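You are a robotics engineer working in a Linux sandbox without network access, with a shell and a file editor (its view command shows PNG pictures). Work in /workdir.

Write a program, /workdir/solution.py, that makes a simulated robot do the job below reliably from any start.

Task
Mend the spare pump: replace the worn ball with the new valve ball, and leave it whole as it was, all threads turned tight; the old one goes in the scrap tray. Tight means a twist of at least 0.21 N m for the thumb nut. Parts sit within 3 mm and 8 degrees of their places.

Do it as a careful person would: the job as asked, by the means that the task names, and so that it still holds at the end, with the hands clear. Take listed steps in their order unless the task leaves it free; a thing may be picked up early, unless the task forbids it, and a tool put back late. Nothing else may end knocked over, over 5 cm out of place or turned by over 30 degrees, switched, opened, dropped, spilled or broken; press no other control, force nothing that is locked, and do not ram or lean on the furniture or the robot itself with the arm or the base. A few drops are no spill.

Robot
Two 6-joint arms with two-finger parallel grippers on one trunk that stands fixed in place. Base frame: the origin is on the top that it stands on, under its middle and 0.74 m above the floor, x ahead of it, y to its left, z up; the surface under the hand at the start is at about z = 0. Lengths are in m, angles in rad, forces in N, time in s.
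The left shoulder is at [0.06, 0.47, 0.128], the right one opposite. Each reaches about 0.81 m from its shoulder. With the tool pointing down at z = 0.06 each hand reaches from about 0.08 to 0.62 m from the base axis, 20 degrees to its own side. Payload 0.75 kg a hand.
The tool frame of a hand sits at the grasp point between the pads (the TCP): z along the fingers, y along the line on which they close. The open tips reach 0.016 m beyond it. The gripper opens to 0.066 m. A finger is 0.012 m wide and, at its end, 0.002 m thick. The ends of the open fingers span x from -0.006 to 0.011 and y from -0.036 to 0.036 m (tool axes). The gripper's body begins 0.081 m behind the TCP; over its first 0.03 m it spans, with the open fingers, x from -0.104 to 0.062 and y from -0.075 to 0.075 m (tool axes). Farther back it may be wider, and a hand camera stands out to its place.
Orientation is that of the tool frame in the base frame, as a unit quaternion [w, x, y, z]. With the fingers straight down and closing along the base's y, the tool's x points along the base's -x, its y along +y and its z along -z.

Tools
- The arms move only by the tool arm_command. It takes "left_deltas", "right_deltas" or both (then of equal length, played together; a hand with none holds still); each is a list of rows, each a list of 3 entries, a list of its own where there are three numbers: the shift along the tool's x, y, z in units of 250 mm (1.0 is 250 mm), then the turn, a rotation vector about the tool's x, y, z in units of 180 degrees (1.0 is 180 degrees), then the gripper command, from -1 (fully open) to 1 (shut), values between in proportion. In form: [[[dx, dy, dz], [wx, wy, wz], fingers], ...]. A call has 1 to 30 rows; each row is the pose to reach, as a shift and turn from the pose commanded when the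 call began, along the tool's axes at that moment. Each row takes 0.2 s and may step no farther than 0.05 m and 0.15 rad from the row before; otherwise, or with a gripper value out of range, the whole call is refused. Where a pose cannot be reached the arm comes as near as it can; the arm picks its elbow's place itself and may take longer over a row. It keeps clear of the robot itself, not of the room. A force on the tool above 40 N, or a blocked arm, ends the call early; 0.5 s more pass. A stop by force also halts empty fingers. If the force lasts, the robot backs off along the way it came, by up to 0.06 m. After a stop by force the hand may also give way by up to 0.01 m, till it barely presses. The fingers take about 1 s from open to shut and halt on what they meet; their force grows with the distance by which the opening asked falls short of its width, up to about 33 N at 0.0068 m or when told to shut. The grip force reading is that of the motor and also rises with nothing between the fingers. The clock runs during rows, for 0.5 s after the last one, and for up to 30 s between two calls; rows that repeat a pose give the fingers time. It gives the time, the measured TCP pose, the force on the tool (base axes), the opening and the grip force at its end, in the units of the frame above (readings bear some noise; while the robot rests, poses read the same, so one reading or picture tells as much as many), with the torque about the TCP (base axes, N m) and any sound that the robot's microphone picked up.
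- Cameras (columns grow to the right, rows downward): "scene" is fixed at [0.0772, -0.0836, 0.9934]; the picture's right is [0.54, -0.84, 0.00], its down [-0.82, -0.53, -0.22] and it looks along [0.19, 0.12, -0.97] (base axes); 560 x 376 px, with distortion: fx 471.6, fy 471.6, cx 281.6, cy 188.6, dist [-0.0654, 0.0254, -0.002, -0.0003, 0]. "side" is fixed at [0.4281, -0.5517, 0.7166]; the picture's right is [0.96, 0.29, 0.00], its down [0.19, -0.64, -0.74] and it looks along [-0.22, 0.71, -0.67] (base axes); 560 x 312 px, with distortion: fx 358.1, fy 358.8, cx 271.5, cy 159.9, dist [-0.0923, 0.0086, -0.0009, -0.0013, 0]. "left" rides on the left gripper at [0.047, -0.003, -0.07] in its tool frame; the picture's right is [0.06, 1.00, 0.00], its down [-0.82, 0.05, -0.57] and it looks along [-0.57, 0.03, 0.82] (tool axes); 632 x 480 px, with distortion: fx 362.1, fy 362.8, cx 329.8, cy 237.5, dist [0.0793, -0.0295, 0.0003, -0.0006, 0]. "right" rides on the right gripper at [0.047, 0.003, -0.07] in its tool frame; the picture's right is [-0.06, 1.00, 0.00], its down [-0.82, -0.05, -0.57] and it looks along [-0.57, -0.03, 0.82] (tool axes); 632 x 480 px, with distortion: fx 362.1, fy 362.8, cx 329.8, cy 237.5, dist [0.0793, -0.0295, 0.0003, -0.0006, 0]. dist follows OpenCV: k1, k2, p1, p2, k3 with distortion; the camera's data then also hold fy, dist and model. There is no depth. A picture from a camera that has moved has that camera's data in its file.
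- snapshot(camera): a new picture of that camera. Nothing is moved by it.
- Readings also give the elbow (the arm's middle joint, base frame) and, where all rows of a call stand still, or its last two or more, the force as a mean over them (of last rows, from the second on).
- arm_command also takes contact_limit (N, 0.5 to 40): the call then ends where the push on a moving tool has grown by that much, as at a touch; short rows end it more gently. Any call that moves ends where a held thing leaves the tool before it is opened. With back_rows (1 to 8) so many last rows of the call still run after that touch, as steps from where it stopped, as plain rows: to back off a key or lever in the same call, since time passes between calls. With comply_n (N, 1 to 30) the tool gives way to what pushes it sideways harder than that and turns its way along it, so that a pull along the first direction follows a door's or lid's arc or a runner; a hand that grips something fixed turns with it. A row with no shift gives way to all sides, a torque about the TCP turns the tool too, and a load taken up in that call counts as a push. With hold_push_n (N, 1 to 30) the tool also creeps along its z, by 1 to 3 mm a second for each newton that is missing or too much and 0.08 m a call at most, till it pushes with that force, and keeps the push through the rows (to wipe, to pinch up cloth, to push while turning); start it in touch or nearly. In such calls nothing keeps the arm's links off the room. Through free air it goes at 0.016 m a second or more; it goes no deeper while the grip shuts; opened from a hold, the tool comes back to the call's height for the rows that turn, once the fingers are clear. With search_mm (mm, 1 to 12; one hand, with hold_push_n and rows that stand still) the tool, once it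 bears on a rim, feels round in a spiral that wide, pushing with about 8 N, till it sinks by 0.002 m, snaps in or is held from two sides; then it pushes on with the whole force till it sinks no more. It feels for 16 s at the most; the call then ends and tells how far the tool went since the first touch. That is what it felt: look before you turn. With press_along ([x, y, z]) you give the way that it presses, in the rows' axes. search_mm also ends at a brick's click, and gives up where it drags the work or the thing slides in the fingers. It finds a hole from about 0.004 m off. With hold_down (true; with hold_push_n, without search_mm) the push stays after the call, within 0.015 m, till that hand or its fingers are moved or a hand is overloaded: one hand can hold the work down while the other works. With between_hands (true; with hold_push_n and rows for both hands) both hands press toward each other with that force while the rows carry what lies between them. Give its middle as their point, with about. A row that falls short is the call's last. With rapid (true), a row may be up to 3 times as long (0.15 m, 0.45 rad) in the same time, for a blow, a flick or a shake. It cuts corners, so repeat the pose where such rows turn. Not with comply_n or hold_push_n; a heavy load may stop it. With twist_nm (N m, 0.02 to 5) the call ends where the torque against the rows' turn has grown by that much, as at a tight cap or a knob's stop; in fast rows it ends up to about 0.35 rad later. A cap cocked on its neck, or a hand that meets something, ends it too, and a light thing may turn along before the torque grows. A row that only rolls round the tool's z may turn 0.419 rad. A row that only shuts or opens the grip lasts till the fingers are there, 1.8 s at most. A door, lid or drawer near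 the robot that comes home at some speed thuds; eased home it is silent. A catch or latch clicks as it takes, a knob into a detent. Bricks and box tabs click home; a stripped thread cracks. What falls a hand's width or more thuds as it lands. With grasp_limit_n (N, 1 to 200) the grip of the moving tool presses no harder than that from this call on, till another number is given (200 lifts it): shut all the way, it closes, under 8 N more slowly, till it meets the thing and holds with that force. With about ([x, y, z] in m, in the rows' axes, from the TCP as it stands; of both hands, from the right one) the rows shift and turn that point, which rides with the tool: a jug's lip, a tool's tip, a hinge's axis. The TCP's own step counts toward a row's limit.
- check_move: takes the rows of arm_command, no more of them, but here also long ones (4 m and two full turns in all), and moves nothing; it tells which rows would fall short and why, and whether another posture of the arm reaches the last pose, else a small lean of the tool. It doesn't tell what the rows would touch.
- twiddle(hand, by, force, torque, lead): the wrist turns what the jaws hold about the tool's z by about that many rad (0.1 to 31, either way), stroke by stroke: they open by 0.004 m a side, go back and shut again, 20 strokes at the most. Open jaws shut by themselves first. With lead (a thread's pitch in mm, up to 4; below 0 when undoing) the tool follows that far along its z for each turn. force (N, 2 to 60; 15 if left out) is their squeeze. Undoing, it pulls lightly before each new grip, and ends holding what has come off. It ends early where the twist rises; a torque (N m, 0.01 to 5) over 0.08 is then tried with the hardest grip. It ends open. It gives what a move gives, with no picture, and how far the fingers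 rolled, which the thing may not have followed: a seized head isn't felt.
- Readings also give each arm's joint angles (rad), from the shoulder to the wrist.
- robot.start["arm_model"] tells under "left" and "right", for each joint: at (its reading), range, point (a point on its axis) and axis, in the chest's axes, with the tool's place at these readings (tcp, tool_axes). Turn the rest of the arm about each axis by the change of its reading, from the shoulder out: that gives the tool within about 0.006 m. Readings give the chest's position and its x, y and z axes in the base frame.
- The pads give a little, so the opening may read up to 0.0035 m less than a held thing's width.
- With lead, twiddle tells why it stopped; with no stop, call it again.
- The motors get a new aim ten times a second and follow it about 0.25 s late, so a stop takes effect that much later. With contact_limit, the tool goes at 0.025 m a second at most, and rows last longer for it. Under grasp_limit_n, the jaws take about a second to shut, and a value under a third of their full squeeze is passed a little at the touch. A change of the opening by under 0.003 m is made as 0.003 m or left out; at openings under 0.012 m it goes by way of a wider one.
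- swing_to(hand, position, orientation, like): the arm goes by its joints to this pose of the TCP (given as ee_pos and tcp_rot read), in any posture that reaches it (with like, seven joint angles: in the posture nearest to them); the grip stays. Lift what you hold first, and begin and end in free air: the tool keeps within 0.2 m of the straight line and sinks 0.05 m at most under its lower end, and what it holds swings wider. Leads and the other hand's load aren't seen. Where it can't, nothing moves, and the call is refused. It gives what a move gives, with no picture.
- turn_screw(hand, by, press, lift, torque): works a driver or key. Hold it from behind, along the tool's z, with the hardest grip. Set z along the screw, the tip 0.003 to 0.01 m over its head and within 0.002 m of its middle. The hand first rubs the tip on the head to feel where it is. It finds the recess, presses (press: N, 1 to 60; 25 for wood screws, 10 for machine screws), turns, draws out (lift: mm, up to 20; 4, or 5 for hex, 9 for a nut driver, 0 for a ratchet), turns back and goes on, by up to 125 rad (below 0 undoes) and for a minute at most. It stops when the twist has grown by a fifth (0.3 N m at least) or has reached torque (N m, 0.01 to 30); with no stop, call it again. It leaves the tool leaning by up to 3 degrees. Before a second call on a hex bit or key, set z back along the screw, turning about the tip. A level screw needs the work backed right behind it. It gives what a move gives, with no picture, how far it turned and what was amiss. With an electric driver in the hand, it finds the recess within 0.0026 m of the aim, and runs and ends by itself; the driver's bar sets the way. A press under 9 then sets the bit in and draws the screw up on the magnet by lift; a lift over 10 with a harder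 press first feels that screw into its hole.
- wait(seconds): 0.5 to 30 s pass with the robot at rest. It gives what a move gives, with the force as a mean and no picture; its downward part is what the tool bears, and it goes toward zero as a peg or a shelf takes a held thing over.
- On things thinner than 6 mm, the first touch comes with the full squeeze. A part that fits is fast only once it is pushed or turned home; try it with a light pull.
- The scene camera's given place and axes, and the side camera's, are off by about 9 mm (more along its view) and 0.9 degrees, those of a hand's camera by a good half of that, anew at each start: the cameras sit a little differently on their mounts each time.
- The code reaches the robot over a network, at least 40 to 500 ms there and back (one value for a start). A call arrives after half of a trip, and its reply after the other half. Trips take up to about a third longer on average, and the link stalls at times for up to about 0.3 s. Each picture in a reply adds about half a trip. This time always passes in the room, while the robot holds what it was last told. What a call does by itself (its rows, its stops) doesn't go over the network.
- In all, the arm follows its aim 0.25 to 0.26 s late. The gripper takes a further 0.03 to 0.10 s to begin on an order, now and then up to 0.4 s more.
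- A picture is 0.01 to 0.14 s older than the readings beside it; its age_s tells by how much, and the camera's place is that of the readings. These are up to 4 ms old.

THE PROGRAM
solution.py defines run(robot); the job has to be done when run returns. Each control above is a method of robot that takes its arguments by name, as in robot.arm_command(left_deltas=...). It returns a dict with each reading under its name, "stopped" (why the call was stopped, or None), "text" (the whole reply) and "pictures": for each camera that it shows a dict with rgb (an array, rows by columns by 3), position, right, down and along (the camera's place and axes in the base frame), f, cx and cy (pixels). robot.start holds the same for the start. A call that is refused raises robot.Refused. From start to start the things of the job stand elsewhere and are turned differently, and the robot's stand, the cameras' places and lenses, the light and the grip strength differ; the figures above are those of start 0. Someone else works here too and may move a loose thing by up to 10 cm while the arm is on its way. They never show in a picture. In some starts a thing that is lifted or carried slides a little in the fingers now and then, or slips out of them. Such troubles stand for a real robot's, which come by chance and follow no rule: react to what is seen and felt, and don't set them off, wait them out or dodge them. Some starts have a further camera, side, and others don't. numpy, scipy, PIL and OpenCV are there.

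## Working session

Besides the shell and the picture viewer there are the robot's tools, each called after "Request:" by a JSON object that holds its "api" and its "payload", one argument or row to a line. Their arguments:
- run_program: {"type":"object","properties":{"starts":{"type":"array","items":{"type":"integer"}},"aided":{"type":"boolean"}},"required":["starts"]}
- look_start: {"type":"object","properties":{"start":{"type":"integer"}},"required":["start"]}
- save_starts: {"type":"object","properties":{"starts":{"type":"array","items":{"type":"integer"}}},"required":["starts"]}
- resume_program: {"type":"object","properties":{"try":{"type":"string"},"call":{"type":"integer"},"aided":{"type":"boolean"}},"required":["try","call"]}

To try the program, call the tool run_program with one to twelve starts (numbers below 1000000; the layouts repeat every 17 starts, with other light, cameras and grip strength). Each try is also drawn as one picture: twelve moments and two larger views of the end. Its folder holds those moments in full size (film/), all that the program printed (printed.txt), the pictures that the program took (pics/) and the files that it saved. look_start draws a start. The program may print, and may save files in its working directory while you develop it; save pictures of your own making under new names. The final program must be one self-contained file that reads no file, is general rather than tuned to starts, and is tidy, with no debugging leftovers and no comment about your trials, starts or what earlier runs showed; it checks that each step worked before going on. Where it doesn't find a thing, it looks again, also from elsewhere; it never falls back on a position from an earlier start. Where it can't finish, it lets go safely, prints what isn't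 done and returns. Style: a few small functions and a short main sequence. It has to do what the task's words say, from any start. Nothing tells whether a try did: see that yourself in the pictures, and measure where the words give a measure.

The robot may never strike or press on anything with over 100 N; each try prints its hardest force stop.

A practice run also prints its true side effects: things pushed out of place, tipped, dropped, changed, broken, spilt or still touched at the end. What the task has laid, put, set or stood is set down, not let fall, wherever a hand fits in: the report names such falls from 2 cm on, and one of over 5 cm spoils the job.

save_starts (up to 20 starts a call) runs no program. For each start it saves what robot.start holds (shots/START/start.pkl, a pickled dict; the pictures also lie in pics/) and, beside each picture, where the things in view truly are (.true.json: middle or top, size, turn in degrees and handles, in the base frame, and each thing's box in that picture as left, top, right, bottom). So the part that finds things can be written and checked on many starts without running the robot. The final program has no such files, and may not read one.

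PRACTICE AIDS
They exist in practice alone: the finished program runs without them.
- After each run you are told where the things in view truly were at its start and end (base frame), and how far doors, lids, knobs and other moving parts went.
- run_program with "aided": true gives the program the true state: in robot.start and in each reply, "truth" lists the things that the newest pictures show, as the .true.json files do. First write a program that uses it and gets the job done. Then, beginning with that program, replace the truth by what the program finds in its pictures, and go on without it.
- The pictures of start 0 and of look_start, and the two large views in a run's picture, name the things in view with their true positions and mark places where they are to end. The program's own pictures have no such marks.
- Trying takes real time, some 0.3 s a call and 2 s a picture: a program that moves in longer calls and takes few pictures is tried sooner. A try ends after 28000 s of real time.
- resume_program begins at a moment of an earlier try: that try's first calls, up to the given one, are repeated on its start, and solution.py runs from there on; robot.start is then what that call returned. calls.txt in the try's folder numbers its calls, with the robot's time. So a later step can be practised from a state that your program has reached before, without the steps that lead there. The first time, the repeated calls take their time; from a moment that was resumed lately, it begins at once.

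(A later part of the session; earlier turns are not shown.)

```bash
cd /workdir && cat src/40_arm.py
```

```text
# ---------------------------------------------------------------- the arms

WIDE, WRIST, STRETCH, CRUISE, ROLL = 0.066, 0.2, 0.596, 0.225, 2.9


def hand_points(opening):
    """Points on the fingers, the camera, the gripper's body and the wrist, in the tool frame."""
    finger = np.linspace([(8, 2, 16), (-3, 2, 16), (8, 0, 16), (-3, 0, 16)],
                         [(21, 34, -55), (-27, 34, -55), (21, 5, -55), (-27, 5, -55)], 8)
    finger = finger.reshape(-1, 3) + (0, opening / MM / 2, 0)
    boxes = (np.mgrid[25:72:3j, -22:22:3j, -58:-57], np.mgrid[-104:62:8j, -75:75:7j, -111:-81:2j],
             np.mgrid[-55:55:3j, -55:55:3j, -240:-140:4j])
    return np.vstack([finger, finger * (1, -1, 1), *(box.reshape(3, -1).T for box in boxes)]) * MM


class Arm:
    """One arm. aim is the commanded pose of its tool, read what the motors tell, tool where it truly is.

    load is the part in its fingers and hold that part's pose in the tool frame.
    """

    def __init__(self, robot, side):
        self.robot, self.side, self.sign = robot, side, 1 if side == "left" else -1
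        self.shoulder = np.add(robot.start["arm_model"][side]["point"][1], robot.start["chest position"])
        self.mount = (pose((0.047, -0.0029 * self.sign, -0.07), (0, 0, -0.06 * self.sign))
                      @ pose(turn=(0, -np.radians(35), 0)) @ pose(turn=(0, 0, np.pi / 2)))
        self.home = downward(self.shoulder * (1, 0.9, 0) + (0.22, 0, 0.27))
        self.error = np.zeros((2, 3))
        self.opening, self.cast, self.load, self.hold = WIDE, None, None, np.eye(4)
        self.note(robot.start)
        self.aim, self.unsure = self.read, True

    def note(self, reply):
        turn = Rotation.from_quat(np.roll(reply[self.side + "_tcp_rot"], -1)).as_rotvec()
        self.read = pose(reply[self.side + "_ee_pos"], turn)
        self.force = np.array(reply[self.side + "_force"])
        self.torque = np.array(reply[self.side + "_ft_torque"])
        self.width = reply[self.side + "_gripper_width"]
        self.joints = reply[self.side + "_joint angles"]
        self.stopped = reply["stopped"]

    def bearing(self, place):
        return np.arctan2(place[1] - self.shoulder[1], place[0] - self.shoulder[0])

    def plane(self, frame):
        """The axes that turn with the arm; the error of the readings is kept in these."""
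        return pose(turn=UP * self.bearing(frame[:3, 3]))[:3, :3]

    def error_at(self, frame):
        return (self.error @ self.plane(frame).T).ravel()

    @property
    def tool(self):
        return nudged(self.read, self.error_at(self.read))

    @tool.setter
    def tool(self, frame):
        self.error = gap(self.read, frame).reshape(2, 3) @ self.plane(frame)

    def posture(self, frame):
        """A tool pose as place, lean (2) and the wrist's roll from the middle of its range."""
        axis = np.cross(-UP, frame[:3, 2])
        lean = unit(axis) * np.arctan2(size(axis), -frame[2, 2])
        roll = heading(pose(turn=-lean) @ frame) - self.bearing(frame[:3, 3])
        return np.r_[frame[:3, 3], lean[:2], (roll + np.pi) % (2 * np.pi) - np.pi]

    def frame(self, posture):
        return nudged(downward(posture[:3], posture[5] + self.bearing(posture)), np.r_[0, 0, 0, posture[3:5], 0])

    def stretch(self, frame):
        return size(frame[:3, 3] - WRIST * frame[:3, 2] - self.shoulder)

    def reaches(self, goal):
        return 0.22 < self.stretch(nudged(goal, -self.error_at(goal))) < STRETCH

    def within_reach(self, frame):
        """The pose, leaned as far as it takes for the arm to reach it."""
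        axis = unit(np.cross(frame[:3, 2], frame[:3, 3] - self.shoulder))
        for _ in range(150):
            if self.stretch(frame) <= STRETCH:
                return frame
            frame = nudged(frame, np.r_[0, 0, 0, 0.008 * axis])
        raise Trouble(f"the {self.side} arm does not reach {frame[:3, 3].round(2)}")

    def path(self, start, goals):
        """Poses from start through the goals, each no more than a row from the last."""
        frames = []
        for a, b in itertools.pairwise(map(self.posture, [start, *goals])):
            turn = size((b - a)[3:5]) + abs(b[5] + self.bearing(b) - a[5] - self.bearing(a))
            count = int(max(size((b - a)[:3]) / 0.04, turn / 0.13) + 0.999)
            frames += [self.within_reach(self.frame(p)) for p in np.linspace(a, b, count + 1)[1:]]
        return frames

    def send(self, changes, **options):
        """Play rows of shifts and turns in the tool's axes."""
        rows = [[list(change[:3] / 0.25), list(change[3:] / np.pi), 1 - 2 * self.opening / WIDE] for change in changes]
        self.note(self.robot.arm_command(**{self.side + "_deltas": rows}, **options))
        if self.stopped:
            changes = np.linspace([np.zeros(6), *changes[:-1]], changes, 30).reshape(-1, 6)
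        aims = [self.aim @ pose(change[:3], change[3:]) for change in (changes if self.stopped else changes[-1:])]
        self.aim = min(aims, key=lambda aim: size(gap(aim, self.read) * (1, 1, 1, 0.2, 0.2, 0.2)))
        lag = gap(self.read, self.aim)
        astray = size(lag[:3]) > 0.04 or size(lag[3:]) > 0.15
        self.aim = self.read if astray else self.aim
        self.unsure = self.unsure or astray or bool(self.stopped)

    def play(self, frames, **options):
        """Command these poses one after the other."""
        rows = [self.aim]
        for frame in frames:
            start, change = rows[-1], gap(rows[-1], frame)
            count = int(max(size(change[:3]) / 0.048, size(change[3:]) / 0.145)) + 1
            rows += [nudged(start, change * (k + 1) / count) for k in range(count)]
        for first in range(1, len(rows), 20):
            self.send([gap(np.eye(4), inv(self.aim) @ row) for row in rows[first:first + 20]], **options)
            if self.load and not self.holding():
                part = self.unload()
                raise Mishap(f"the {part.name} slipped out of the fingers")
            if self.stopped:
                raise Mishap(f"the {self.side} arm was stopped: {self.stopped}")

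    def move(self, *goals):
        """Take the true tool through the goals; it comes to rest a few millimetres off."""
        self.play(self.path(self.aim, [nudged(goal, -self.error_at(goal)) for goal in goals]))

    def travel(self, goal):
        """Go up, across and down, or straight to a goal close by."""
        away = gap(self.tool, goal)
        height = CRUISE if size(away[:2]) > 0.02 or size(away[3:]) > 0.3 else 0
        self.move(*(raised(frame, max(0, height - frame[2, 3])) for frame in (self.tool, goal)), goal)

    def go_home(self):
        """Get out of the way; after a stop, a swing on the spot makes the commanded pose known again."""
        if size(gap(self.tool, self.home)[:3]) > 0.05:
            self.travel(self.home)
        if self.unsure:
            turn = np.roll(Rotation.from_matrix(self.home[:3, :3]).as_quat(), 1)
            self.note(self.robot.swing_to(hand=self.side, position=list(self.home[:3, 3]), orientation=list(turn),
                                          like=list(self.joints)))
            self.aim, self.unsure = self.home, False

    def miss(self, goal):
        """How far the load, or the empty tool, is from where it would be with the tool at the goal."""
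        return gap(self.tool @ self.hold, goal @ self.hold)

    def nudge(self, change):
        self.play([self.within_reach(nudged(self.aim @ self.hold, change) @ inv(self.hold))])

    def settle(self, goal, across=0.8 * MM, upright=1.5 * MM, tries=8):
        """Work off what the joints' friction has left between the tool and the goal."""
        for _ in range(tries):
            miss = self.miss(goal)
            st(self, 'settle ' + g6(miss))  #D
            if size(miss[:2]) < across and abs(miss[2]) < upright and abs(miss[5]) < 8 * across:
                break
            self.nudge(miss * (0.9, 0.9, 0.8 * (abs(miss[2]) > upright / 2), 0, 0, 0.9))

    def lower(self, goal, beyond):
        """Sink along the upright through the goal till the load is borne, or is that far beyond the goal."""
        free = self.force[2]
        for _ in range(40):
            miss, height = self.miss(goal), self.read[2, 3]
            if miss[2] > beyond:
                break
            self.nudge(np.r_[miss[:2] * 0.8, -2.5 * MM])
            st(self, 'lower ' + g6(self.miss(goal)))  #D
            if height - self.read[2, 3] > 1.8 * MM:
                free = min(self.force[2], free + 1)
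            if self.force[2] - max(free, 0) > 6:
                return True
        return False

    def lift(self, height):
        """Draw the load straight up in small steps; False where it is held fast."""
        start, aim, force = self.tool, self.aim, self.force[2]
        self.nudge(UP * max(0.0, self.read[2, 3] - self.aim[2, 3]))
        for _ in range(40):
            miss = self.miss(start)
            st(self, 'lift ' + g6(miss))  #D
            if -miss[2] > height:
                return True
            if force - self.force[2] > 14:
                break
            self.nudge(np.r_[miss[:2] * 0.8, 4 * MM if -miss[2] < 3 * MM else 7 * MM])
        self.play([aim])
        return False

    def grip(self, opening, **options):
        self.opening = opening
        self.send([np.zeros(6)], **options)

    def holding(self):
        return self.width > self.opening + 2 * MM

    def unload(self):
        part, self.load = self.load, None
        part.frame, self.hold = self.tool @ self.hold, np.eye(4)
        return part

    def roll_to(self, roll, shift=(0, 0, 0), step=0.415, **options):
        """Turn about the tool's own axis, shifting a little on the way."""
        angle = roll - self.posture(self.aim)[5]
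        change = np.r_[shift @ self.aim[:3, :3], 0, 0, -angle]
        self.send(np.linspace(np.zeros(6), change, int(abs(angle) / step) + 2)[1:], **options)

    def look(self):
        picture = Picture(self.robot.snapshot(camera=self.side)["pictures"][self.side], self.cast)
        picture.frame = self.tool @ self.mount
        picture.blind = finger_mask(picture, self.mount, self.width)
        return picture

    def calibrate(self):
        picture = Picture(self.robot.snapshot(camera=self.side)["pictures"][self.side])
        self.mount, share = camera_mount(picture, self.mount, self.width)
        self.cast = picture.cast
        return share
```

```bash
cd /workdir && cat src/60_bench.py src/70_steps.py dev/m1.py dev/rec.py
```

```text
# ---------------------------------------------------------------- what the robot knows of the bench

class Part:
    """A loose part: place is where it belongs on the pump, frame where it lies, fitted whether it is on the pump.

    Gripped, its origin is depth beyond the TCP; lifted by entry from its place, it is clear of its neighbours.
    """

    def __init__(self, name, shape, y, z, depth, width, entry, hue=None):
        self.name, self.shape, self.hue = name, shape, hue
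        self.depth, self.width, self.entry = depth * MM, width * MM, entry * MM
        self.place, self.frame, self.fitted = pose((0, y, z)), None, True
        self.shut, self.open = self.width - 10 * MM, self.width + 12 * MM
        self.foot = BALL_RADIUS if shape is BALL else 0.0

    def solids(self):
        return placed(self.shape, self.frame)


class Bench:
    """The arms, the pump with its parts and the things round it."""

    def __init__(self, robot):
        self.robot = robot
        self.arms = [Arm(robot, side) for side in ("left", "right")]
        self.nuts = [Part(arm.side + " nut", NUT, arm.sign * STUD_Y, DECK + PLATE, 26, 27, 15, "brass")
                     for arm in self.arms]
        self.cages = [Part(arm.side + " cage", CAGE, arm.sign * SEAT_Y, DECK + COLLAR, 29, 34, 23) for arm in self.arms]
        self.manifold = Part("manifold", MANIFOLD, 0, DECK, 66, 30, 38)
        self.worn_ball = Part("worn ball", BALL, 0, DECK + 20 * MM, 8.5, 22, 3, "wood")
        self.new_ball = Part("new ball", BALL, 0, DECK + 20 * MM, 8.5, 22, 3, "green")
        self.new_ball.fitted = False
        self.parts = [*self.nuts, *self.cages, self.manifold, self.worn_ball, self.new_ball]
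        self.pump = self.tray = self.rest = self.leaflet = None
        self.scene_error = np.zeros(3)

    def assembly(self, but=None):
        """The pump as it stands now."""
        return sum((part.solids() for part in self.parts if part.fitted and part is not but and part.frame is not None),
                   placed(BODY, self.pump))

    def obstacles(self, but=None):
        things = [(LEAFLET, self.leaflet), (TRAY, self.tray), (REST, self.rest)]
        things += [(part.shape, part.frame) for part in self.parts if not part.fitted and part is not but]
        return sum((placed(*thing) for thing in things if thing[1] is not None), ROBOT + self.assembly(but))

    def make_way(self, arm=None):
        for other in self.arms:
            if other is not arm:
                other.go_home()

    def overview(self, camera="scene"):
        """A picture from a fixed camera, with the arms out of the way."""
        self.make_way()
        picture = Picture(self.robot.snapshot(camera=camera)["pictures"][camera])
        picture.frame = nudged(picture.frame, -self.scene_error * (camera == "scene"))
        return picture

    def stand_pump(self, frame):
        self.pump = pose(frame[:3, 3] * (1, 1, 0), UP * heading(frame))
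        for part in (*self.nuts, *self.cages, self.manifold):
            part.frame = self.pump @ part.place

    def sight(self, arm, picture=None, leeway=(0.008, 0.05), but=None):
        """Learn from a picture of the pump where the tool truly is."""
        picture = picture or arm.look()
        hidden = placed(arm.load.shape, arm.tool @ arm.hold) if arm.load else but.solids() if but else []
        seen = locate(picture.without(hidden), placed(self.assembly(but), inv(arm.tool)), inv(arm.mount),
                      np.repeat(leeway, 3), 0.66)
        if seen is None:
            raise Mishap(f"the {arm.side} hand's camera does not make out the pump")
        arm.tool = arm.tool @ inv(arm.mount @ seen)
        picture.frame = arm.tool @ arm.mount
        say('err', arm.side, g6(arm.error.ravel()))  #D
        return picture

    def plan(self, part, frame, arms, hold=None):
        """The arm and tool pose that hold a part at this pose with most room round the hand."""
        round_part = part.shape is not MANIFOLD
        leans = np.radians([0, 12, -12, 24, -24, 36, -36, 48]) if part.shape is BALL else [0]
        hold = inv(downward(UP * part.depth)) if hold is None else hold
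        obstacles, points, best = self.obstacles(part), hand_points(part.open), (np.inf, None, None)
        for yaw, lean in itertools.product(np.radians(np.arange(0, 360, 15 if round_part else 360)), leans):
            tool = frame @ pose(turn=UP * yaw) @ pose(turn=(0, -lean, 0)) @ inv(hold)
            able = [arm for arm in arms if arm.reaches(backed(tool, 0.04)) and abs(arm.posture(tool)[5]) < 2.7 - abs(lean)]
            if able:
                room = np.min([solid.distances(apply(tool, points)) for solid in obstacles], 0)
                crowding = np.exp(-room / (7 * MM)).sum()
                for arm in able:
                    cost = crowding + 6 * abs(lean) + 0.3 * abs(arm.posture(tool)[5]) + 8 * arm.stretch(tool)
                    best = min(best, (cost, arm, tool), key=lambda entry: entry[0])
        if best[1] is None:
            raise Trouble(f"no hand reaches the {part.name}")
        say('plan', part.name, best[1].side, round(best[0], 2), np.degrees(best[1].posture(best[2])[3:]).round())  #D
        return best[1:]


# ---------------------------------------------------------------- finding things

def survey(bench):
    """Set up the cameras and find the pump and the things round it."""
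    picture = bench.overview()
    for arm in bench.arms:
        arm.calibrate()
    bench.stand_pump(np.eye(4))
    seen = find_plate(picture, bench.assembly(), DECK + PLATE)
    bench.stand_pump(seen)
    arm = bench.arms[0]
    arm.travel(bench.pump @ downward((0, STUD_Y, CRUISE)))
    bench.sight(arm, leeway=(0.02, 0.06))
    bench.stand_pump(nudged(bench.pump, -arm.error_at(arm.read)[:3]))
    arm.error[0, :2] = 0
    bench.scene_error = gap(bench.pump, seen)[:3]
    picture.frame = nudged(picture.frame, -bench.scene_error)
    bench.leaflet = find_leaflet(picture)
    take_stock(bench, picture)


def take_stock(bench, picture):
    """Note where the tray, the ball rest and a loose new ball are, and where the table is bare."""
    picture = picture.without(placed(LEAFLET, bench.leaflet) + bench.assembly(), 1)
    bench.tray = find_slab(picture, coloured(picture, "red"), 0.045, 0.06, 0.02)
    bench.rest = find_slab(picture, coloured(picture, "wood"), 0.02, 0.075, 0.01)
    if not bench.new_ball.fitted:
        for frame, _ in patches(picture, "green", BALL_RADIUS, 1.5, 10)[:1]:
            bench.new_ball.frame = raised(frame, BALL_RADIUS)
    bench.room = bare_table(picture.without(bench.obstacles(), 0))


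def measure(picture, part, frame, leeway):
    """A part's pose from a picture, sought round the given one; or None."""
    shift, tilt = leeway
    turns = [1e-4] * 3 if part.shape is BALL else [tilt, tilt, 0.1 if part.shape is MANIFOLD else 1e-4]
    seen = locate(picture, part.shape, inv(picture.frame) @ frame, [shift] * 3 + turns, 0.62)
    return None if seen is None else picture.frame @ seen


def spot(bench, arm, part):
    """Look where a part is thought to be and note where it is; False where it does not show."""
    picture = bench.sight(arm) if part.fitted else arm.look()
    frame = measure(picture, part, part.frame, (0.003, 0.005) if part.fitted else (0.01, 0.025))
    if frame is not None:
        part.frame = frame
    cmp('spot', bench, part, frame)  #D
    return frame is not None


def search(bench, part):
    raise Trouble(f"the {part.name} is nowhere to be seen")


def check_hold(arm):
    """See how the load sits in the fingers."""
    picture = arm.look()
    between = copy.copy(picture)
    between.blind = picture.blind * (arm.load.shape is MANIFOLD)
    frame = measure(between, arm.load, arm.tool @ arm.hold, (0.003, 0.06))
    if frame is None:
        raise Mishap(f"the {arm.load.name} has shifted in the fingers")
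    say('hold', g6(gap(arm.hold, inv(arm.tool) @ frame)), (inv(arm.tool) @ frame)[:3, 2:].T.ravel())  #D
    arm.hold = inv(arm.tool) @ frame
    return picture


def find_worn_ball(bench):
    """Look down into both cages; returns the one whose ball is not green."""
    arm, tool = bench.plan(bench.manifold, bench.pump @ bench.manifold.place, bench.arms)
    bench.make_way(arm)
    arm.opening = WIDE
    arm.travel(raised(tool, 0.05))
    picture = bench.sight(arm)
    redness = [np.median(picture.hue[picture.mask(cage.solids()[1:]) & picture.mask(
        placed(BALL, raised(cage.frame, 12 * MM))) > 0, 0]) for cage in bench.cages]
    say('redness', redness)  #D
    if min(redness) > -0.2 or max(redness) < 0:
        raise Mishap("the worn ball cannot be told from the sound one")
    cage = bench.cages[np.argmax(redness)]
    for ball in (bench.worn_ball, bench.new_ball):
        ball.place[1, 3] = cage.place[1, 3]
    bench.worn_ball.frame = bench.pump @ bench.worn_ball.place
    return cage


# ---------------------------------------------------------------- handling parts

def reach_for(bench, part, arms):
    """Bring the open fingers round a part, looking at it on the way; returns the arm."""
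    for _ in range(6):
        arm, tool = bench.plan(part, part.frame, arms)
        grasp, expected = inv(part.frame) @ tool, part.frame
        bench.make_way(arm)
        arm.opening = part.open
        for distance in (0.06, 0.032):
            arm.travel(backed(part.frame @ grasp, distance))
            if not spot(bench, arm, part):
                search(bench, part)
                break
            if size(gap(expected, part.frame)[:3]) > 0.02:
                break
        else:
            arm.settle(backed(part.frame @ grasp, 0.02), 1.5 * MM, 8 * MM)
            arm.nudge(arm.miss(backed(part.frame @ grasp, 0.005)))
            arm.settle(part.frame @ grasp)
            return arm
    raise Mishap(f"the hand does not get to the {part.name}")


def lift_off(arm, part):
    """Grip a part and draw it clear; False where it is held fast."""
    arm.grip(part.shut)
    st(arm, 'grip')  #D
    if not arm.holding():
        raise Mishap(f"the fingers missed the {part.name}")
    arm.load, arm.hold = part, inv(arm.tool) @ part.frame
    fitted, part.fitted = part.fitted, False
    if not arm.lift(part.place[2, 3] + part.entry + 2 * MM - part.frame[2, 3] if fitted else 2 * MM):
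        arm.unload().fitted = fitted
        return False
    if part.shape is BALL:
        arm.hold[:3, :3] = downward(UP)[:3, :3]
    return True


def pick_up(bench, part, arms):
    arm = reach_for(bench, part, arms)
    if not lift_off(arm, part):
        raise Mishap(f"the {part.name} is stuck")
    return arm


def let_go(arm):
    """Open the fingers round the load and draw back."""
    arm.nudge(UP * 2.5 * MM)
    part = arm.unload()
    arm.grip(part.open)
    st(arm, 'open')  #D
    arm.move(backed(arm.tool, 0.06))


def set_down(bench, arm, frame):
    """Put the load down at a pose, by touch."""
    part = arm.load
    check_hold(arm)
    _, tool = bench.plan(part, frame, [arm], arm.hold)
    frame = tool @ arm.hold
    arm.travel(raised(tool, 0.035))
    check_hold(arm)
    tool = frame @ inv(arm.hold)
    arm.nudge(arm.miss(raised(tool, 0.012)))
    if not arm.lower(tool, 0.025):
        raise Mishap(f"nothing bears the {part.name}")
    let_go(arm)
    part.frame = pose((*part.frame[:2, 3], frame[2, 3]), UP * heading(part.frame))
    cmp('down', bench, part, part.frame)  #D


def free_place(bench, arm, part):
    """A pose for a part on bare table on the arm's side."""
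    room = bench.room
    if part.shape is MANIFOLD:
        room = cv2.erode(room, np.ones((1, 45)))
    span = size(GRID[..., :2] - arm.shoulder[:2])
    wish = bench.pump[:3, 3] + (0, arm.sign * 0.2, 0)
    score = np.minimum(room, 0.075) - 0.1 * size(GRID - wish) - np.maximum(np.abs(span - 0.36), 0.12)
    place = GRID.reshape(-1, 3)[score.argmax()]
    say('free', place, room.ravel()[score.argmax()])  #D
    return pose(place + UP * part.foot)


def take_off(bench, part):
    """Take a part off the pump and stand it on the table."""
    arm = unscrew(bench, part) if part.shape is NUT else pick_up(bench, part, bench.arms)
    set_down(bench, arm, free_place(bench, arm, part))
    take_stock(bench, bench.overview())


def scrap(bench, ball):
    arm = pick_up(bench, ball, bench.arms[:1])
    set_down(bench, arm, raised(bench.tray, 4 * MM + BALL_RADIUS))


def put_on(bench, part, short=0.0):
    """Bring a part to its place on the pump, or that far short of it."""
    arm = pick_up(bench, part, [bench.arms[bench.nuts.index(part)]] if part.shape is NUT else bench.arms)
    check_hold(arm)
    _, tool = bench.plan(part, bench.pump @ part.place, [arm], arm.hold)
    frame = tool @ arm.hold
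    arm.travel(raised(tool, part.entry + 0.03))
    for height, leeway in ((0.012, (0.004, 0.03)), (0.004, (0.002, 0.01))):
        bench.sight(arm, check_hold(arm), leeway)
        tool = frame @ inv(arm.hold)
        cmp('held', bench, part, arm.tool @ arm.hold)  #D
        arm.nudge(arm.miss(raised(tool, part.entry + height)))
    arm.settle(raised(tool, part.entry + 0.003), 0.4 * MM, 2 * MM)
    bench.sight(arm, check_hold(arm), leeway)  #D
    cmp('held', bench, part, arm.tool @ arm.hold)  #D
    arm.lower(tool, 0.008)
    if -arm.miss(tool)[2] > short + 3 * MM:
        arm.look()  #D
        cmp('stuck', bench, part, arm.tool @ arm.hold)  #D
        arm.send(np.zeros((5, 6)), hold_push_n=5, search_mm=4)
        st(arm, 'searched ' + g6(arm.miss(tool)))  #D
        arm.aim, arm.unsure = arm.read, True
    let_go(arm)
    part.fitted, part.frame = True, raised(bench.pump @ part.place, short)
    spot(bench, arm, part)


# ---------------------------------------------------------------- the nuts

def stroke(arm, nut, way, squeeze, **options):
    """Turn a nut by the wrist's whole range: off (way 1) or on (way -1)."""
    arm.grip(nut.open - 2 * MM)
    miss = apply(nut.frame, UP * nut.depth) - arm.tool[:3, 3]
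    st(arm, 'free ' + str((miss * 1000).round(1)))  #D
    if size(miss * (1, 1, 0.5)) > MM:
        arm.nudge(miss / 2)
    arm.roll_to(-way * ROLL)
    arm.grip(nut.shut, grasp_limit_n=squeeze)
    arm.roll_to(way * ROLL, -way * PITCH * arm.aim[:3, 2], **options)
    st(arm, 'stroke')  #D
    nut.frame = raised(nut.frame, (arm.posture(arm.read)[5] + way * ROLL) / (2 * np.pi) * PITCH)


def unscrew(bench, nut):
    """Turn a nut till it lifts off its stud; returns the arm that holds it."""
    arm = reach_for(bench, nut, [bench.arms[bench.nuts.index(nut)]])
    for _ in range(14):
        stroke(arm, nut, 1, 200)
        if nut.frame[2, 3] - nut.place[2, 3] > THREAD - 0.6 * MM:
            nut.frame[2, 3] = nut.place[2, 3] + THREAD
            if lift_off(arm, nut):
                return arm
    raise Mishap(f"the {nut.name} does not come off")


def screw_on(bench, nut):
    put_on(bench, nut, THREAD)
    arm = reach_for(bench, nut, [bench.arms[bench.nuts.index(nut)]])
    for _ in range(10):
        stroke(arm, nut, -1, 10, twist_nm=0.1)
        arm.look()  #D
        tr('nut')  #D
        if arm.stopped:
            break
    arm.grip(nut.open - 2 * MM)
    arm.roll_to(0.5)
    arm.grip(nut.shut, grasp_limit_n=200)
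    st(arm, 'hard')  #D
    for _ in range(12):
        arm.roll_to(arm.posture(arm.aim)[5] - 0.015)
        st(arm, 'tight')  #D
        if arm.torque[2] > 0.35:
            break
    arm.grip(nut.open)
    arm.move(backed(arm.tool, 0.06))
    spot(bench, arm, nut)


def run(robot):
    bench = Bench(robot)
    survey(bench)
    for part in (*bench.nuts, bench.manifold):
        take_off(bench, part)
    cage = find_worn_ball(bench)
    take_off(bench, cage)
    scrap(bench, bench.worn_ball)
    for part in (bench.new_ball, cage, bench.manifold):
        put_on(bench, part)
    for nut in bench.nuts:
        screw_on(bench, nut)
    bench.make_way()


import pickle, os, time, traceback, zlib
np.set_printoptions(precision=4, suppress=True, linewidth=200)
def v(x,n=1): return ','.join(f'{a:.{n}f}' for a in x)
def g6(d): return f"{v(d[:3]*1000)} {v(np.degrees(d[3:]))}"
class Rec:
    def __init__(s, robot, replay=None, upto=0):
        s.robot=robot; s.Refused=getattr(robot,'Refused',KeyError); s.n=0; s.t=0; s.old=[]; s.upto=upto
        if replay:
            f=open(replay,'rb')
            while True:
                try: s.old.append(pickle.load(f))
                except EOFError: break
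        s.start=s.old[0] if s.old else robot.start
        s.f=open('rec.pkl' if robot else os.devnull,'wb'); pickle.dump(s.start,s.f); s.truth=s.start.get('truth')
    def __getattr__(s,name):
        def call(**kw):
            s.n+=1
            if s.n<=s.upto:
                n0,kw0,r=s.old[s.n]
                assert n0==name,(s.n,n0,name)
            else:
                try: r=getattr(s.robot,name)(**kw)
                except s.Refused as e:
                    s.n-=1; print('REFUSED',name,e); raise
            pickle.dump((name,kw,r),s.f); s.f.flush()
            s.t=r.get('time',s.t)
            if 'truth' in r: s.truth=r['truth']
            if name!='snapshot':
                extra=[l for l in r['text'].split('\n') if not l.startswith(('left_','right_','chest','time','left joints','right joints','truth'))]
                if extra and s.n>s.upto*bool(s.robot): say(name,extra)
            return r
        return call
def say(*a):
    print(f'#{REC.n} {REC.t}',*a,file=LOGF,flush=True)
_run=run
def run(robot):
    global REC,LOGF
    LOGF=open('log.txt','w') if robot else None
    REC=Rec(robot,*REPLAY); t=time.time()
    try: _run(REC)
    except Exception: say(traceback.format_exc()); print(traceback.format_exc().split("\n")[-2])
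    print('wall',round(time.time()-t),'cpu',round(time.process_time()), time.strftime('%X'))

def DEBUG(picture,shape,found,share,information): say('fit',len(shape),round(float(share),2))
def st(a,tag=''): say(tag,a.side[0],f'z{a.tool[2,3]*1000:.1f}','lag',v(gap(a.aim,a.read)[:3]*1000,0),'f',v(a.force,0),'tq',a.torque[2],'w',round(a.width*1000,1))
def tr(*names): say([(t['name'],t['centre'],t['yaw'],t['tilt']) for t in REC.truth or [] if 'centre' in t and any(n in t['name'] for n in names)])
def cmp(tag,bench,part,frame):
    if frame is None: return say(tag,part.name,'NOT SEEN')
    rel=inv(bench.pump)@frame; txt=f"{(rel[:3,3]*1000).round(1)} tilt {np.degrees(rel[:2,2]).round(1)} yaw {np.degrees(heading(rel)):.1f}"
    if REC.truth:
        c=[t for t in REC.start['truth'] if t['name']=='manifold'][0]['centre']; c=np.array([c[0],c[1],0])
        T=[(np.array(t['centre'])-c,t['tilt']) for t in REC.truth if 'centre' in t and part.name.split()[-1]==t['name'].split()[-1]]
        if T: t=min(T,key=lambda t:size(t[0]-rel[:3,3])); txt+=f" true {(t[0]*1000).round()} {t[1]}"
    say(tag,part.name,txt)
```

```bash
cd /workdir && cat ed.py lg.sh mock.py rp.py t6.py t4.py; ls runs; ls runs/010_start0 runs/010_start0/film; cat shots/0/*.true.json 2>/dev/null | head -50; ls shots/0 shots/0/*
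```

```text
import glob
def rep(a,b,n=1):
    hits=[f for f in glob.glob('/workdir/src/*.py') if a in open(f).read()]
    assert len(hits)==1,(hits,a); s=open(hits[0]).read(); assert s.count(a)==n,(s.count(a),a); open(hits[0],'w').write(s.replace(a,b))
def fn(name,new):
    """replace a whole def (by name) with new text"""
    import ast
    hits=[]
    for f in glob.glob('/workdir/src/*.py'):
        for node in ast.walk(ast.parse(open(f).read())):
            if isinstance(node,(ast.FunctionDef,ast.ClassDef)) and node.name==name: hits.append((f,node))
    assert len(hits)==1,(name,hits); f,node=hits[0]; L=open(f).read().split('\n')
    L[node.lineno-1:node.end_lineno]=new.strip('\n').split('\n'); open(f,'w').write('\n'.join(L))
#!/bin/bash
# lg.sh run from to [exclude-regex]
awk -v a=$2 -v b=$3 '{n=substr($1,2)+0; if(n>=a&&n<=b){$2="";print}}' runs/$1/log.txt | grep -vE "N.\]$|${4:-zzzz}" | sed 's/  */ /g; s/\[ /[/g' | cut -c1-${5:-330}
import sys,pickle,numpy as np
import solution as S
from dv import load,snaps
class Fake:
    Refused=KeyError
    def __init__(s,run):
        R=load(run); s.start=dict(R[0]); s.P={c:snaps(R,c)[0][1] for c in ('scene','left','right')}; s.r={k:v for k,v in s.start.items() if k not in('pictures','truth')}; s.r['text']=''
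        s.T={h:S.pose(s.r[h+'_ee_pos'],S.Rotation.from_quat(np.roll(s.r[h+'_tcp_rot'],-1)).as_rotvec()) for h in('left','right')}
    def rep(s,h):
        s.r[h+'_ee_pos']=s.T[h][:3,3]; s.r[h+'_tcp_rot']=np.roll(S.Rotation.from_matrix(s.T[h][:3,:3]).as_quat(),1); return dict(s.r)
    def snapshot(s,camera): return dict(pictures={camera:s.P[camera]})
    def swing_to(s,hand,position,orientation,like):
        s.T[hand]=S.pose(position,S.Rotation.from_quat(np.roll(orientation,-1)).as_rotvec()); return s.rep(hand)
    def arm_command(s,left_deltas=None,right_deltas=None,**kw):
        h='left' if left_deltas else 'right'; rows=left_deltas or right_deltas; d,w,g=rows[-1]; assert len(rows)<=30 and -1<=g<=1
        s.r['time']=round(s.r['time']+.7+.2*len(rows),1)
        s.T[h]=s.T[h]@S.pose(np.array(d)*.25,np.array(w)*np.pi); o=(1-g)*.033; s.r[h+'_gripper_width']=o+(.007 if o<.03 else 0); return s.rep(h)
loc=S.locate
S.locate=lambda p,sh,seen,*a: loc(p,sh,seen,*a) if p.rgb.shape[1]!=632 else seen
def lower(s,goal,beyond): s.move(goal); return True
S.Arm.lower=lower
fw=S.find_worn_ball
def fw2(b):
    try: return fw(b)
    except S.Mishap: pass
    cage=b.cages[1]
    for ball in (b.worn_ball,b.new_ball): ball.place[1,3]=cage.place[1,3]
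    b.worn_ball.frame=b.pump@b.worn_ball.place; return cage
S.find_worn_ball=fw2
S.pickle=type('P',(),dict(dump=staticmethod(lambda *a:0)))
import os; os.chdir('/tmp')
for n in sys.argv[1:]:
    S.run(Fake(f'007_start{n}')); os.system("grep -E 'plan|free' log.txt | cut -d' ' -f3- | tr '\n' ';'; tail -1 log.txt")
"""rp.py run [from-call] : replay a run offline with solution.py; collects fits"""
import sys,pickle,numpy as np,importlib.util,os,io,contextlib
from dv import load,draw,mont,cv2
def replay(run,src='solution.py',quiet=True):
    spec=importlib.util.spec_from_file_location('S',src); S=importlib.util.module_from_spec(spec); spec.loader.exec_module(S)
    S.REPLAY=(f'/workdir/runs/{run}/rec.pkl',10**6); S.fits=[]
    S.DEBUG=lambda p,sh,f,s,i: S.fits.append((S.REC.n,p,sh,f,s))
    with contextlib.redirect_stdout(io.StringIO()) as out: S.run(None)
    S.out=out.getvalue(); return S
def show(fits,cols=3,scale=1,crop=None):
    ims=[]
    for n,p,sh,f,s in fits:
        im=draw(p,[(sh,f)] if f is not None else [],scale,True)
        if crop: im=im[int(crop[1]*scale):int(crop[3]*scale),int(crop[0]*scale):int(crop[2]*scale)].copy()
        cv2.putText(im,f'{n} {s:.2f}',(5,25),0,.8,(0,255,255),2); ims.append(im)
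    mont(ims,cols)
from dv import *
ims=[]
for r in sys.argv[2:]:
    R=load(r)
    L=sorted(snaps(R,'left')+snaps(R,'right'),key=lambda e:e[0])[-int(sys.argv[1]):]
    for i,d in L:
        im=np.asarray(d['rgb'])[...,::-1].copy(); cv2.putText(im,r+' '+str(i),(5,30),0,.8,(0,255,255),2); ims.append(im)
mont(ims,4 if len(ims)>4 else 2,'a',.75 if len(ims)>4 else 1)
from dv import *
import dv
ims=[]
def e(F,t): return None if F is None else f"{((F[:3,3]-np.r_[t['centre'][:2],0])*1000).round()} {(np.degrees(heading(F))-t['yaw'])%180-90:.1f}"
WHOLE=BODY+placed(MANIFOLD,pose(UP*DECK))+placed(NUT,pose((0,.11,.098)))+placed(NUT,pose((0,-.11,.098)))
dv.DEBUG=lambda p,s,f,sh,i: print(round(sh,2),end=' ')
for s in (1,4,5,7,8,9,10,11,12,13,14,15):
    R=load(f'007_start{s}'); i,d=snaps(R,'scene')[0]; pic=Picture(d); T={t['name']:t for t in R[0]['truth']}
    t=time.time(); room=bare_table(pic); L=find_leaflet(pic)
    print(s,T['manifold']['centre'][:2],'pump',e(find_plate(pic,WHOLE,.098),T['manifold']),'leaf',e(L,T['leaflet']),'tray',e(find_slab(pic,coloured(pic,'red'),.045,.06,.02),T['scrap tray']),'rest',e(find_slab(pic,coloured(pic,'wood'),.02,.075,.01),T['ball rest']),round(time.time()-t,1))
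    im=sample(pic.rgb,pic.shows_at(GRID))[...,::-1].astype(np.uint8); im[room>0,0]=255; ims.append(im[::-1,::-1])
mont(ims,4,scale=1.6)
002_start0
003_start0
006_start0
007_start1
007_start10
007_start11
007_start12
007_start13
007_start14
007_start15
007_start4
007_start5
007_start7
007_start8
007_start9
008_start4
008_start5
008_start8
008_start9
009_start0
009_start13
009_start15
009_start5
010_start0
010_start13
010_start15
010_start5
runs/010_start0:
calls.txt
film
film.png
log.txt
pics
printed.txt
rec.pkl
solution.py

runs/010_start0/film:
00_0s.png
01_32s.png
02_70s.png
03_110s.png
04_149s.png
05_211s.png
06_279s.png
07_380s.png
08_526s.png
09_618s.png
10_726s.png
11_842s.png
shots/0/start.pkl

shots/0:
pics
start.pkl

shots/0/pics:
000_left.json
000_left.png
000_left.true.json
000_right.json
000_right.png
000_right.true.json
000_scene.json
000_scene.png
000_scene.true.json
000_side.json
000_side.png
000_side.true.json
```

View /workdir/start0/pics/000_scene.png

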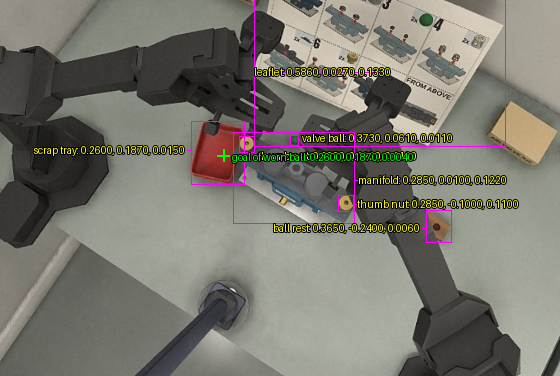

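View /workdir/start0/pics/000_side.png

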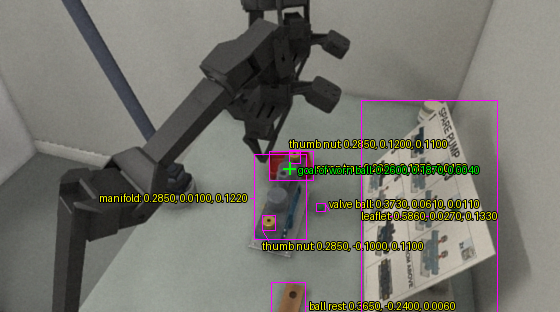

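View /workdir/runs/010_start0/film.png

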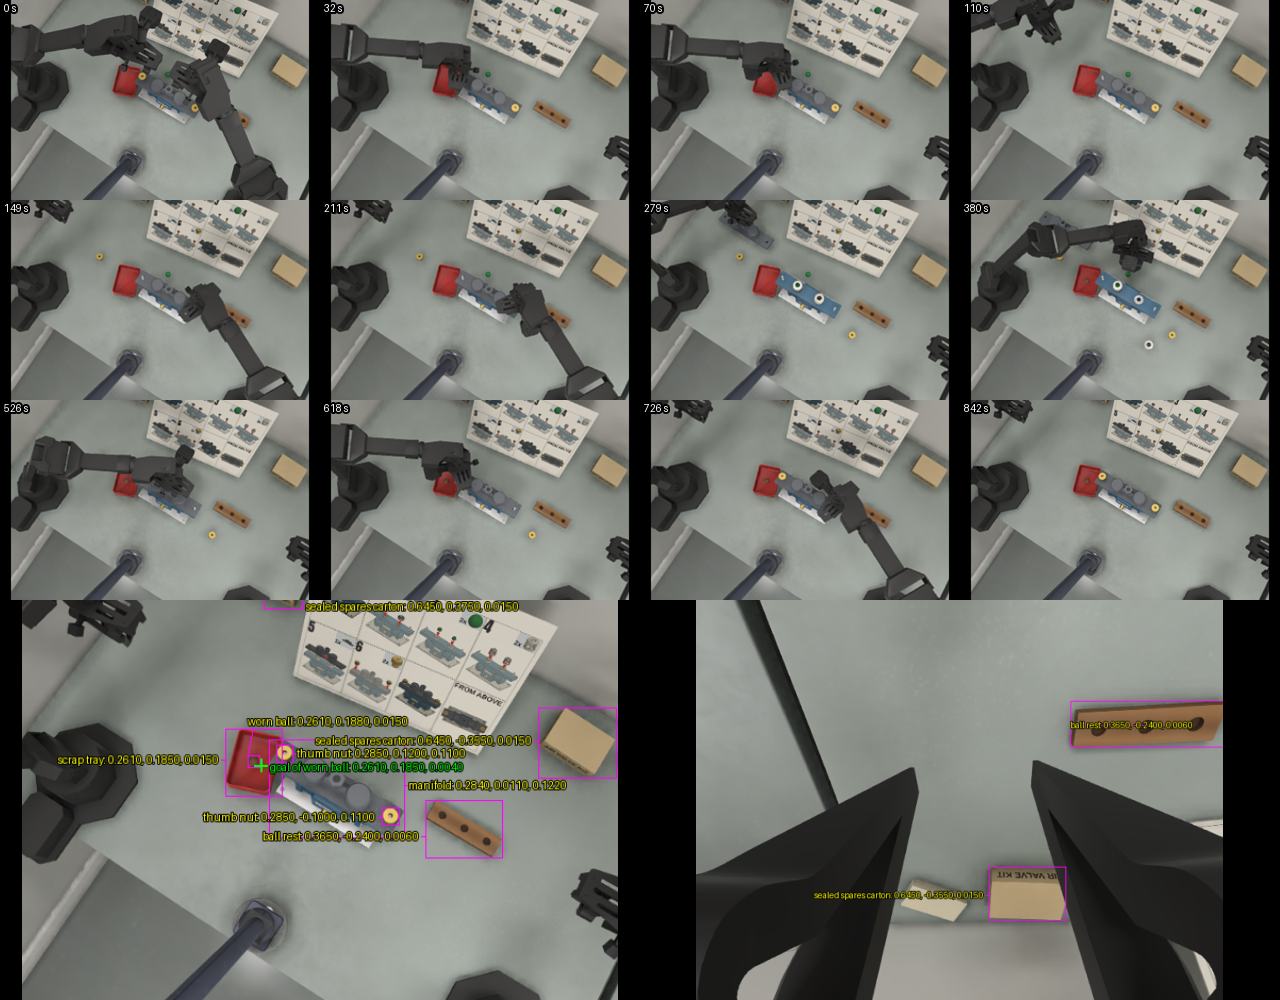

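```bash
cd /workdir && cat runs/010_start0/printed.txt; cat shots/0/pics/000_scene.true.json; ./lg.sh 010_start0 0 140 'settle|fit|free ' 200 | head -150
```

```text
wall 1158 cpu 19 00:57:16
{"time_s": 0.0, "things": [{"name": "valve ball", "centre": [0.373, 0.061, 0.011], "size": [0.022, 0.022, 0.022], "yaw": 163.0, "tilt": 0, "foot_top_z": [0.0, 0.022], "box": [290, 135, 298, 145]}, {"name": "manifold", "centre": [0.285, 0.01, 0.122], "size": [0.256, 0.054, 0.068], "yaw": -90.0, "tilt": 0, "foot_top_z": [0.088, 0.156], "box": [233, 132, 354, 223]}, {"name": "thumb nut", "centre": [0.285, 0.12, 0.11], "size": [0.028, 0.028, 0.024], "yaw": -90.0, "tilt": 0, "foot_top_z": [0.098, 0.122], "box": [239, 136, 254, 152]}, {"name": "thumb nut", "centre": [0.285, -0.1, 0.11], "size": [0.028, 0.028, 0.024], "yaw": -90.0, "tilt": 0, "foot_top_z": [0.098, 0.122], "box": [338, 195, 353, 211]}, {"name": "pump scrap", "top": [0.26, 0.187, 0.004], "size": [0.114, 0.084], "yaw": -161.0}, {"name": "scrap tray", "centre": [0.26, 0.187, 0.015], "size": [0.12, 0.09, 0.03], "yaw": -161.0, "tilt": 0, "foot_top_z": [0.0, 0.03], "box": [191, 121, 244, 184]}, {"name": "ball rest", "centre": [0.365, -0.24, 0.006], "size": [0.15, 0.04, 0.012], "yaw": -90.0, "tilt": 0, "foot_top_z": [0.0, 0.012], "box": [426, 210, 451, 242]}, {"name": "leaflet", "centre": [0.586, 0.027, 0.133], "size": [0.42, 0.193, 0.265], "yaw": -83.0, "tilt": 0, "foot_top_z": [0.0, 0.265], "box": [254, -5, 505, 146]}]}#9 err left -8.9,3.9,0.7 1.0,0.9,3.0
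#9 plan left nut left 6.79 [-0. -0. -16.]
#11 err left -1.5,1.5,-0.4 0.9,0.5,3.0
#11 spot left nut [-0.1 110.5 99.3] tilt [-0. 0.] yaw -0.0 true [0. 110. 110.] 0
#13 err left -1.7,1.6,-0.7 1.1,1.0,2.9
#13 spot left nut [-0.1 110.5 99.5] tilt [-0. -0.] yaw 0.0 true [0. 110. 110.] 0
#20 stroke l z123.8 lag -0,1,-4 f -1,3,2 tq -0.03 w 26.2
#25 stroke l z124.3 lag -0,1,-6 f -0,1,1 tq -0.02 w 26.2
#30 stroke l z125.1 lag -1,1,-8 f -2,4,3 tq -0.01 w 26.2
#35 stroke l z127.2 lag -1,2,-9 f -2,3,1 tq 0.01 w 26.2
#40 stroke l z129.4 lag -1,2,-10 f -2,3,0 tq -0.04 w 26.2
#44 stroke l z130.9 lag -1,1,-9 f 1,-0,1 tq 0.0 w 26.2
#45 grip l z130.9 lag -1,1,-9 f 1,0,2 tq -0.05 w 26.2
#46 lift 0.0,0.0,0.0 0.0,0.0,0.0 l z130.9 lag -1,1,-9 f 0,1,0 tq -0.02 w 26.2
#47 lift 0.0,0.0,-0.1 -0.2,-0.0,-0.0 l z131.0 lag -1,1,-13 f -0,-0,-10 tq -0.01 w 26.2
#48 lift 0.1,-0.1,-0.1 -0.4,-0.2,-0.1 l z131.0 lag -1,1,-17 f 2,-1,-19 tq -0.02 w 26.2
#53 stroke l z130.9 lag -0,1,-11 f 1,-1,-2 tq -0.01 w 26.2
#54 grip l z131.1 lag -0,1,-10 f -0,0,-2 tq 0.01 w 26.2
#55 lift 0.0,-0.1,-0.2 -0.2,-0.0,-0.0 l z131.3 lag -0,1,-10 f -1,0,-1 tq -0.03 w 26.2
#56 lift 0.3,0.0,-1.1 -0.2,-0.1,-0.1 l z132.2 lag -0,1,-13 f 1,-1,-4 tq -0.05 w 26.2
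#57 lift 0.2,0.0,-4.8 -0.4,-0.3,-0.1 l z135.9 lag -0,1,-14 f 0,-1,-4 tq -0.02 w 26.2
#58 lift 0.6,-1.0,-9.2 -0.9,-0.5,-0.1 l z140.3 lag -1,1,-16 f -0,1,-3 tq 0.01 w 26.2
#59 hold -1.0,-0.2,0.3 0.2,-1.0,-0.0 [0.0081 0.0063 -0.9999 -0.0017 -0.0001 0.0255]
#59 plan left nut left 2.26 [1. 0. 5.]
#62 hold -0.1,-0.1,-0.0 0.1,-0.1,0.0 [0.0097 0.0085 -0.9999 -0.0018 -0.0001 0.0254]
#64 lower 0.3,1.4,-8.5 -0.0,0.1,0.2 l z33.9 lag -1,-0,0 f 0,-0,2 tq 0.01 w 26.2
#65 lower 0.3,0.3,-6.3 0.1,0.2,0.1 l z31.7 lag -1,-0,1 f 0,-0,1 tq -0.02 w 26.2
#66 lower -0.2,0.1,-3.4 -0.0,0.1,0.1 l z28.8 lag -1,-1,0 f -0,-0,1 tq -0.01 w 26.2
#67 lower -0.2,0.5,-0.3 0.1,0.1,0.1 l z25.7 lag -1,-1,-0 f 0,-0,2 tq -0.01 w 26.2
#68 lower -0.5,0.0,0.6 0.1,0.1,0.1 l z24.8 lag -0,-1,1 f -1,-0,9 tq -0.01 w 26.2
#70 open l z24.7 lag 0,-0,-1 f 1,0,0 tq 0.0 w 39.2
#71 down left nut [5.9 329.3 0. ] tilt [0. 0.] yaw -136.3 true [2. 328. 12.] 0
#73 plan right nut right 6.95 [0. -0. 18.]
#75 err right 4.0,-2.7,-3.2 -1.3,-0.6,2.4
#75 spot right nut [-0.1 -110.3 98.9] tilt [0. 0.1] yaw 0.0 true [0. -110. 110.] 0
#77 err right 3.9,-2.9,-2.6 -1.4,-0.5,2.4
#77 spot right nut [-0.1 -110.3 98.9] tilt [0. 0.2] yaw 0.0 true [0. -110. 110.] 0
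#91 stroke r z127.7 lag -1,-1,-7 f -2,-1,-1 tq -0.01 w 26.2
#96 stroke r z127.1 lag -1,-1,-8 f -1,1,0 tq -0.07 w 26.2
#100 stroke r z128.4 lag -1,-1,-7 f -2,0,-1 tq -0.02 w 26.2
#104 stroke r z129.1 lag -1,-1,-8 f 0,4,2 tq -0.04 w 26.2
#108 stroke r z130.3 lag -1,-1,-8 f -2,0,-0 tq 0.0 w 26.2
#112 stroke r z132.0 lag -1,-1,-8 f -2,-3,2 tq -0.02 w 26.2
#113 grip r z132.0 lag -1,-1,-8 f -2,-3,1 tq -0.04 w 26.2
#114 lift 0.0,0.0,0.0 0.0,0.0,0.0 r z132.0 lag -1,-1,-8 f -2,-1,1 tq -0.01 w 26.2
#115 lift -0.0,0.1,-0.0 0.0,-0.0,-0.1 r z132.0 lag -1,-1,-12 f -0,0,-9 tq -0.07 w 26.2
#116 lift -0.0,0.2,-0.1 0.2,-0.2,-0.3 r z132.1 lag -1,-1,-16 f -0,2,-13 tq -0.06 w 26.2
#122 stroke r z131.8 lag -0,-1,-10 f 0,3,0 tq 0.03 w 26.2
#123 grip r z131.8 lag -0,-1,-10 f 1,2,2 tq 0.04 w 26.2
#124 lift 0.0,0.0,0.0 0.0,0.0,0.0 r z131.8 lag -0,-1,-10 f 1,1,1 tq -0.02 w 26.2
#125 lift -0.1,-0.1,-0.5 0.0,-0.0,0.0 r z132.3 lag -0,-1,-14 f 0,2,-3 tq 0.0 w 26.2
#126 lift 0.1,0.3,-2.6 0.3,-0.0,0.1 r z134.4 lag -0,-1,-15 f 0,0,-4 tq 0.0 w 26.2
#127 lift 0.2,0.4,-6.0 0.5,-0.2,0.1 r z137.8 lag -1,-1,-16 f 0,0,-3 tq 0.02 w 26.2
#128 lift 0.1,0.5,-12.6 0.7,-0.3,0.0 r z144.4 lag -1,-2,-16 f -1,-2,-3 tq 0.02 w 26.2
#129 hold -0.6,-0.0,0.7 0.4,-0.3,-0.0 [-0.0013 0.0064 -1. -0.001 -0.0001 0.0266]
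#129 plan right nut right 3.31 [0. -0. -68.]
#132 hold 0.8,0.1,2.8 -0.3,3.3,0.0 [-0.0583 0.001 -0.9983 -0.0002 -0.0001 0.0294]
#134 lower -0.3,-0.1,-7.7 -0.3,-0.0,-0.2 r z37.0 lag -1,-2,-2 f -0,-1,2 tq -0.02 w 26.2
#135 lower -0.7,-0.8,-5.8 -0.4,-0.0,-0.2 r z35.1 lag 0,-1,-2 f 0,-0,1 tq -0.01 w 26.2
#136 lower 0.2,-0.8,-4.5 -0.5,0.1,-0.2 r z33.8 lag -0,-1,-0 f 1,-1,1 tq 0.01 w 26.2
#137 lower 0.2,-0.9,-1.9 -0.4,0.1,-0.2 r z31.2 lag -0,0,-1 f 0,0,2 tq -0.05 w 26.2
#138 lower -0.0,-0.7,0.5 -0.5,0.1,-0.2 r z28.8 lag -0,1,-0 f 0,-0,1 tq -0.04 w 26.2
#139 lower -0.3,-0.6,1.7 -0.5,0.1,-0.3 r z27.6 lag -0,1,1 f -1,-0,14 tq 0.04 w 26.2
```

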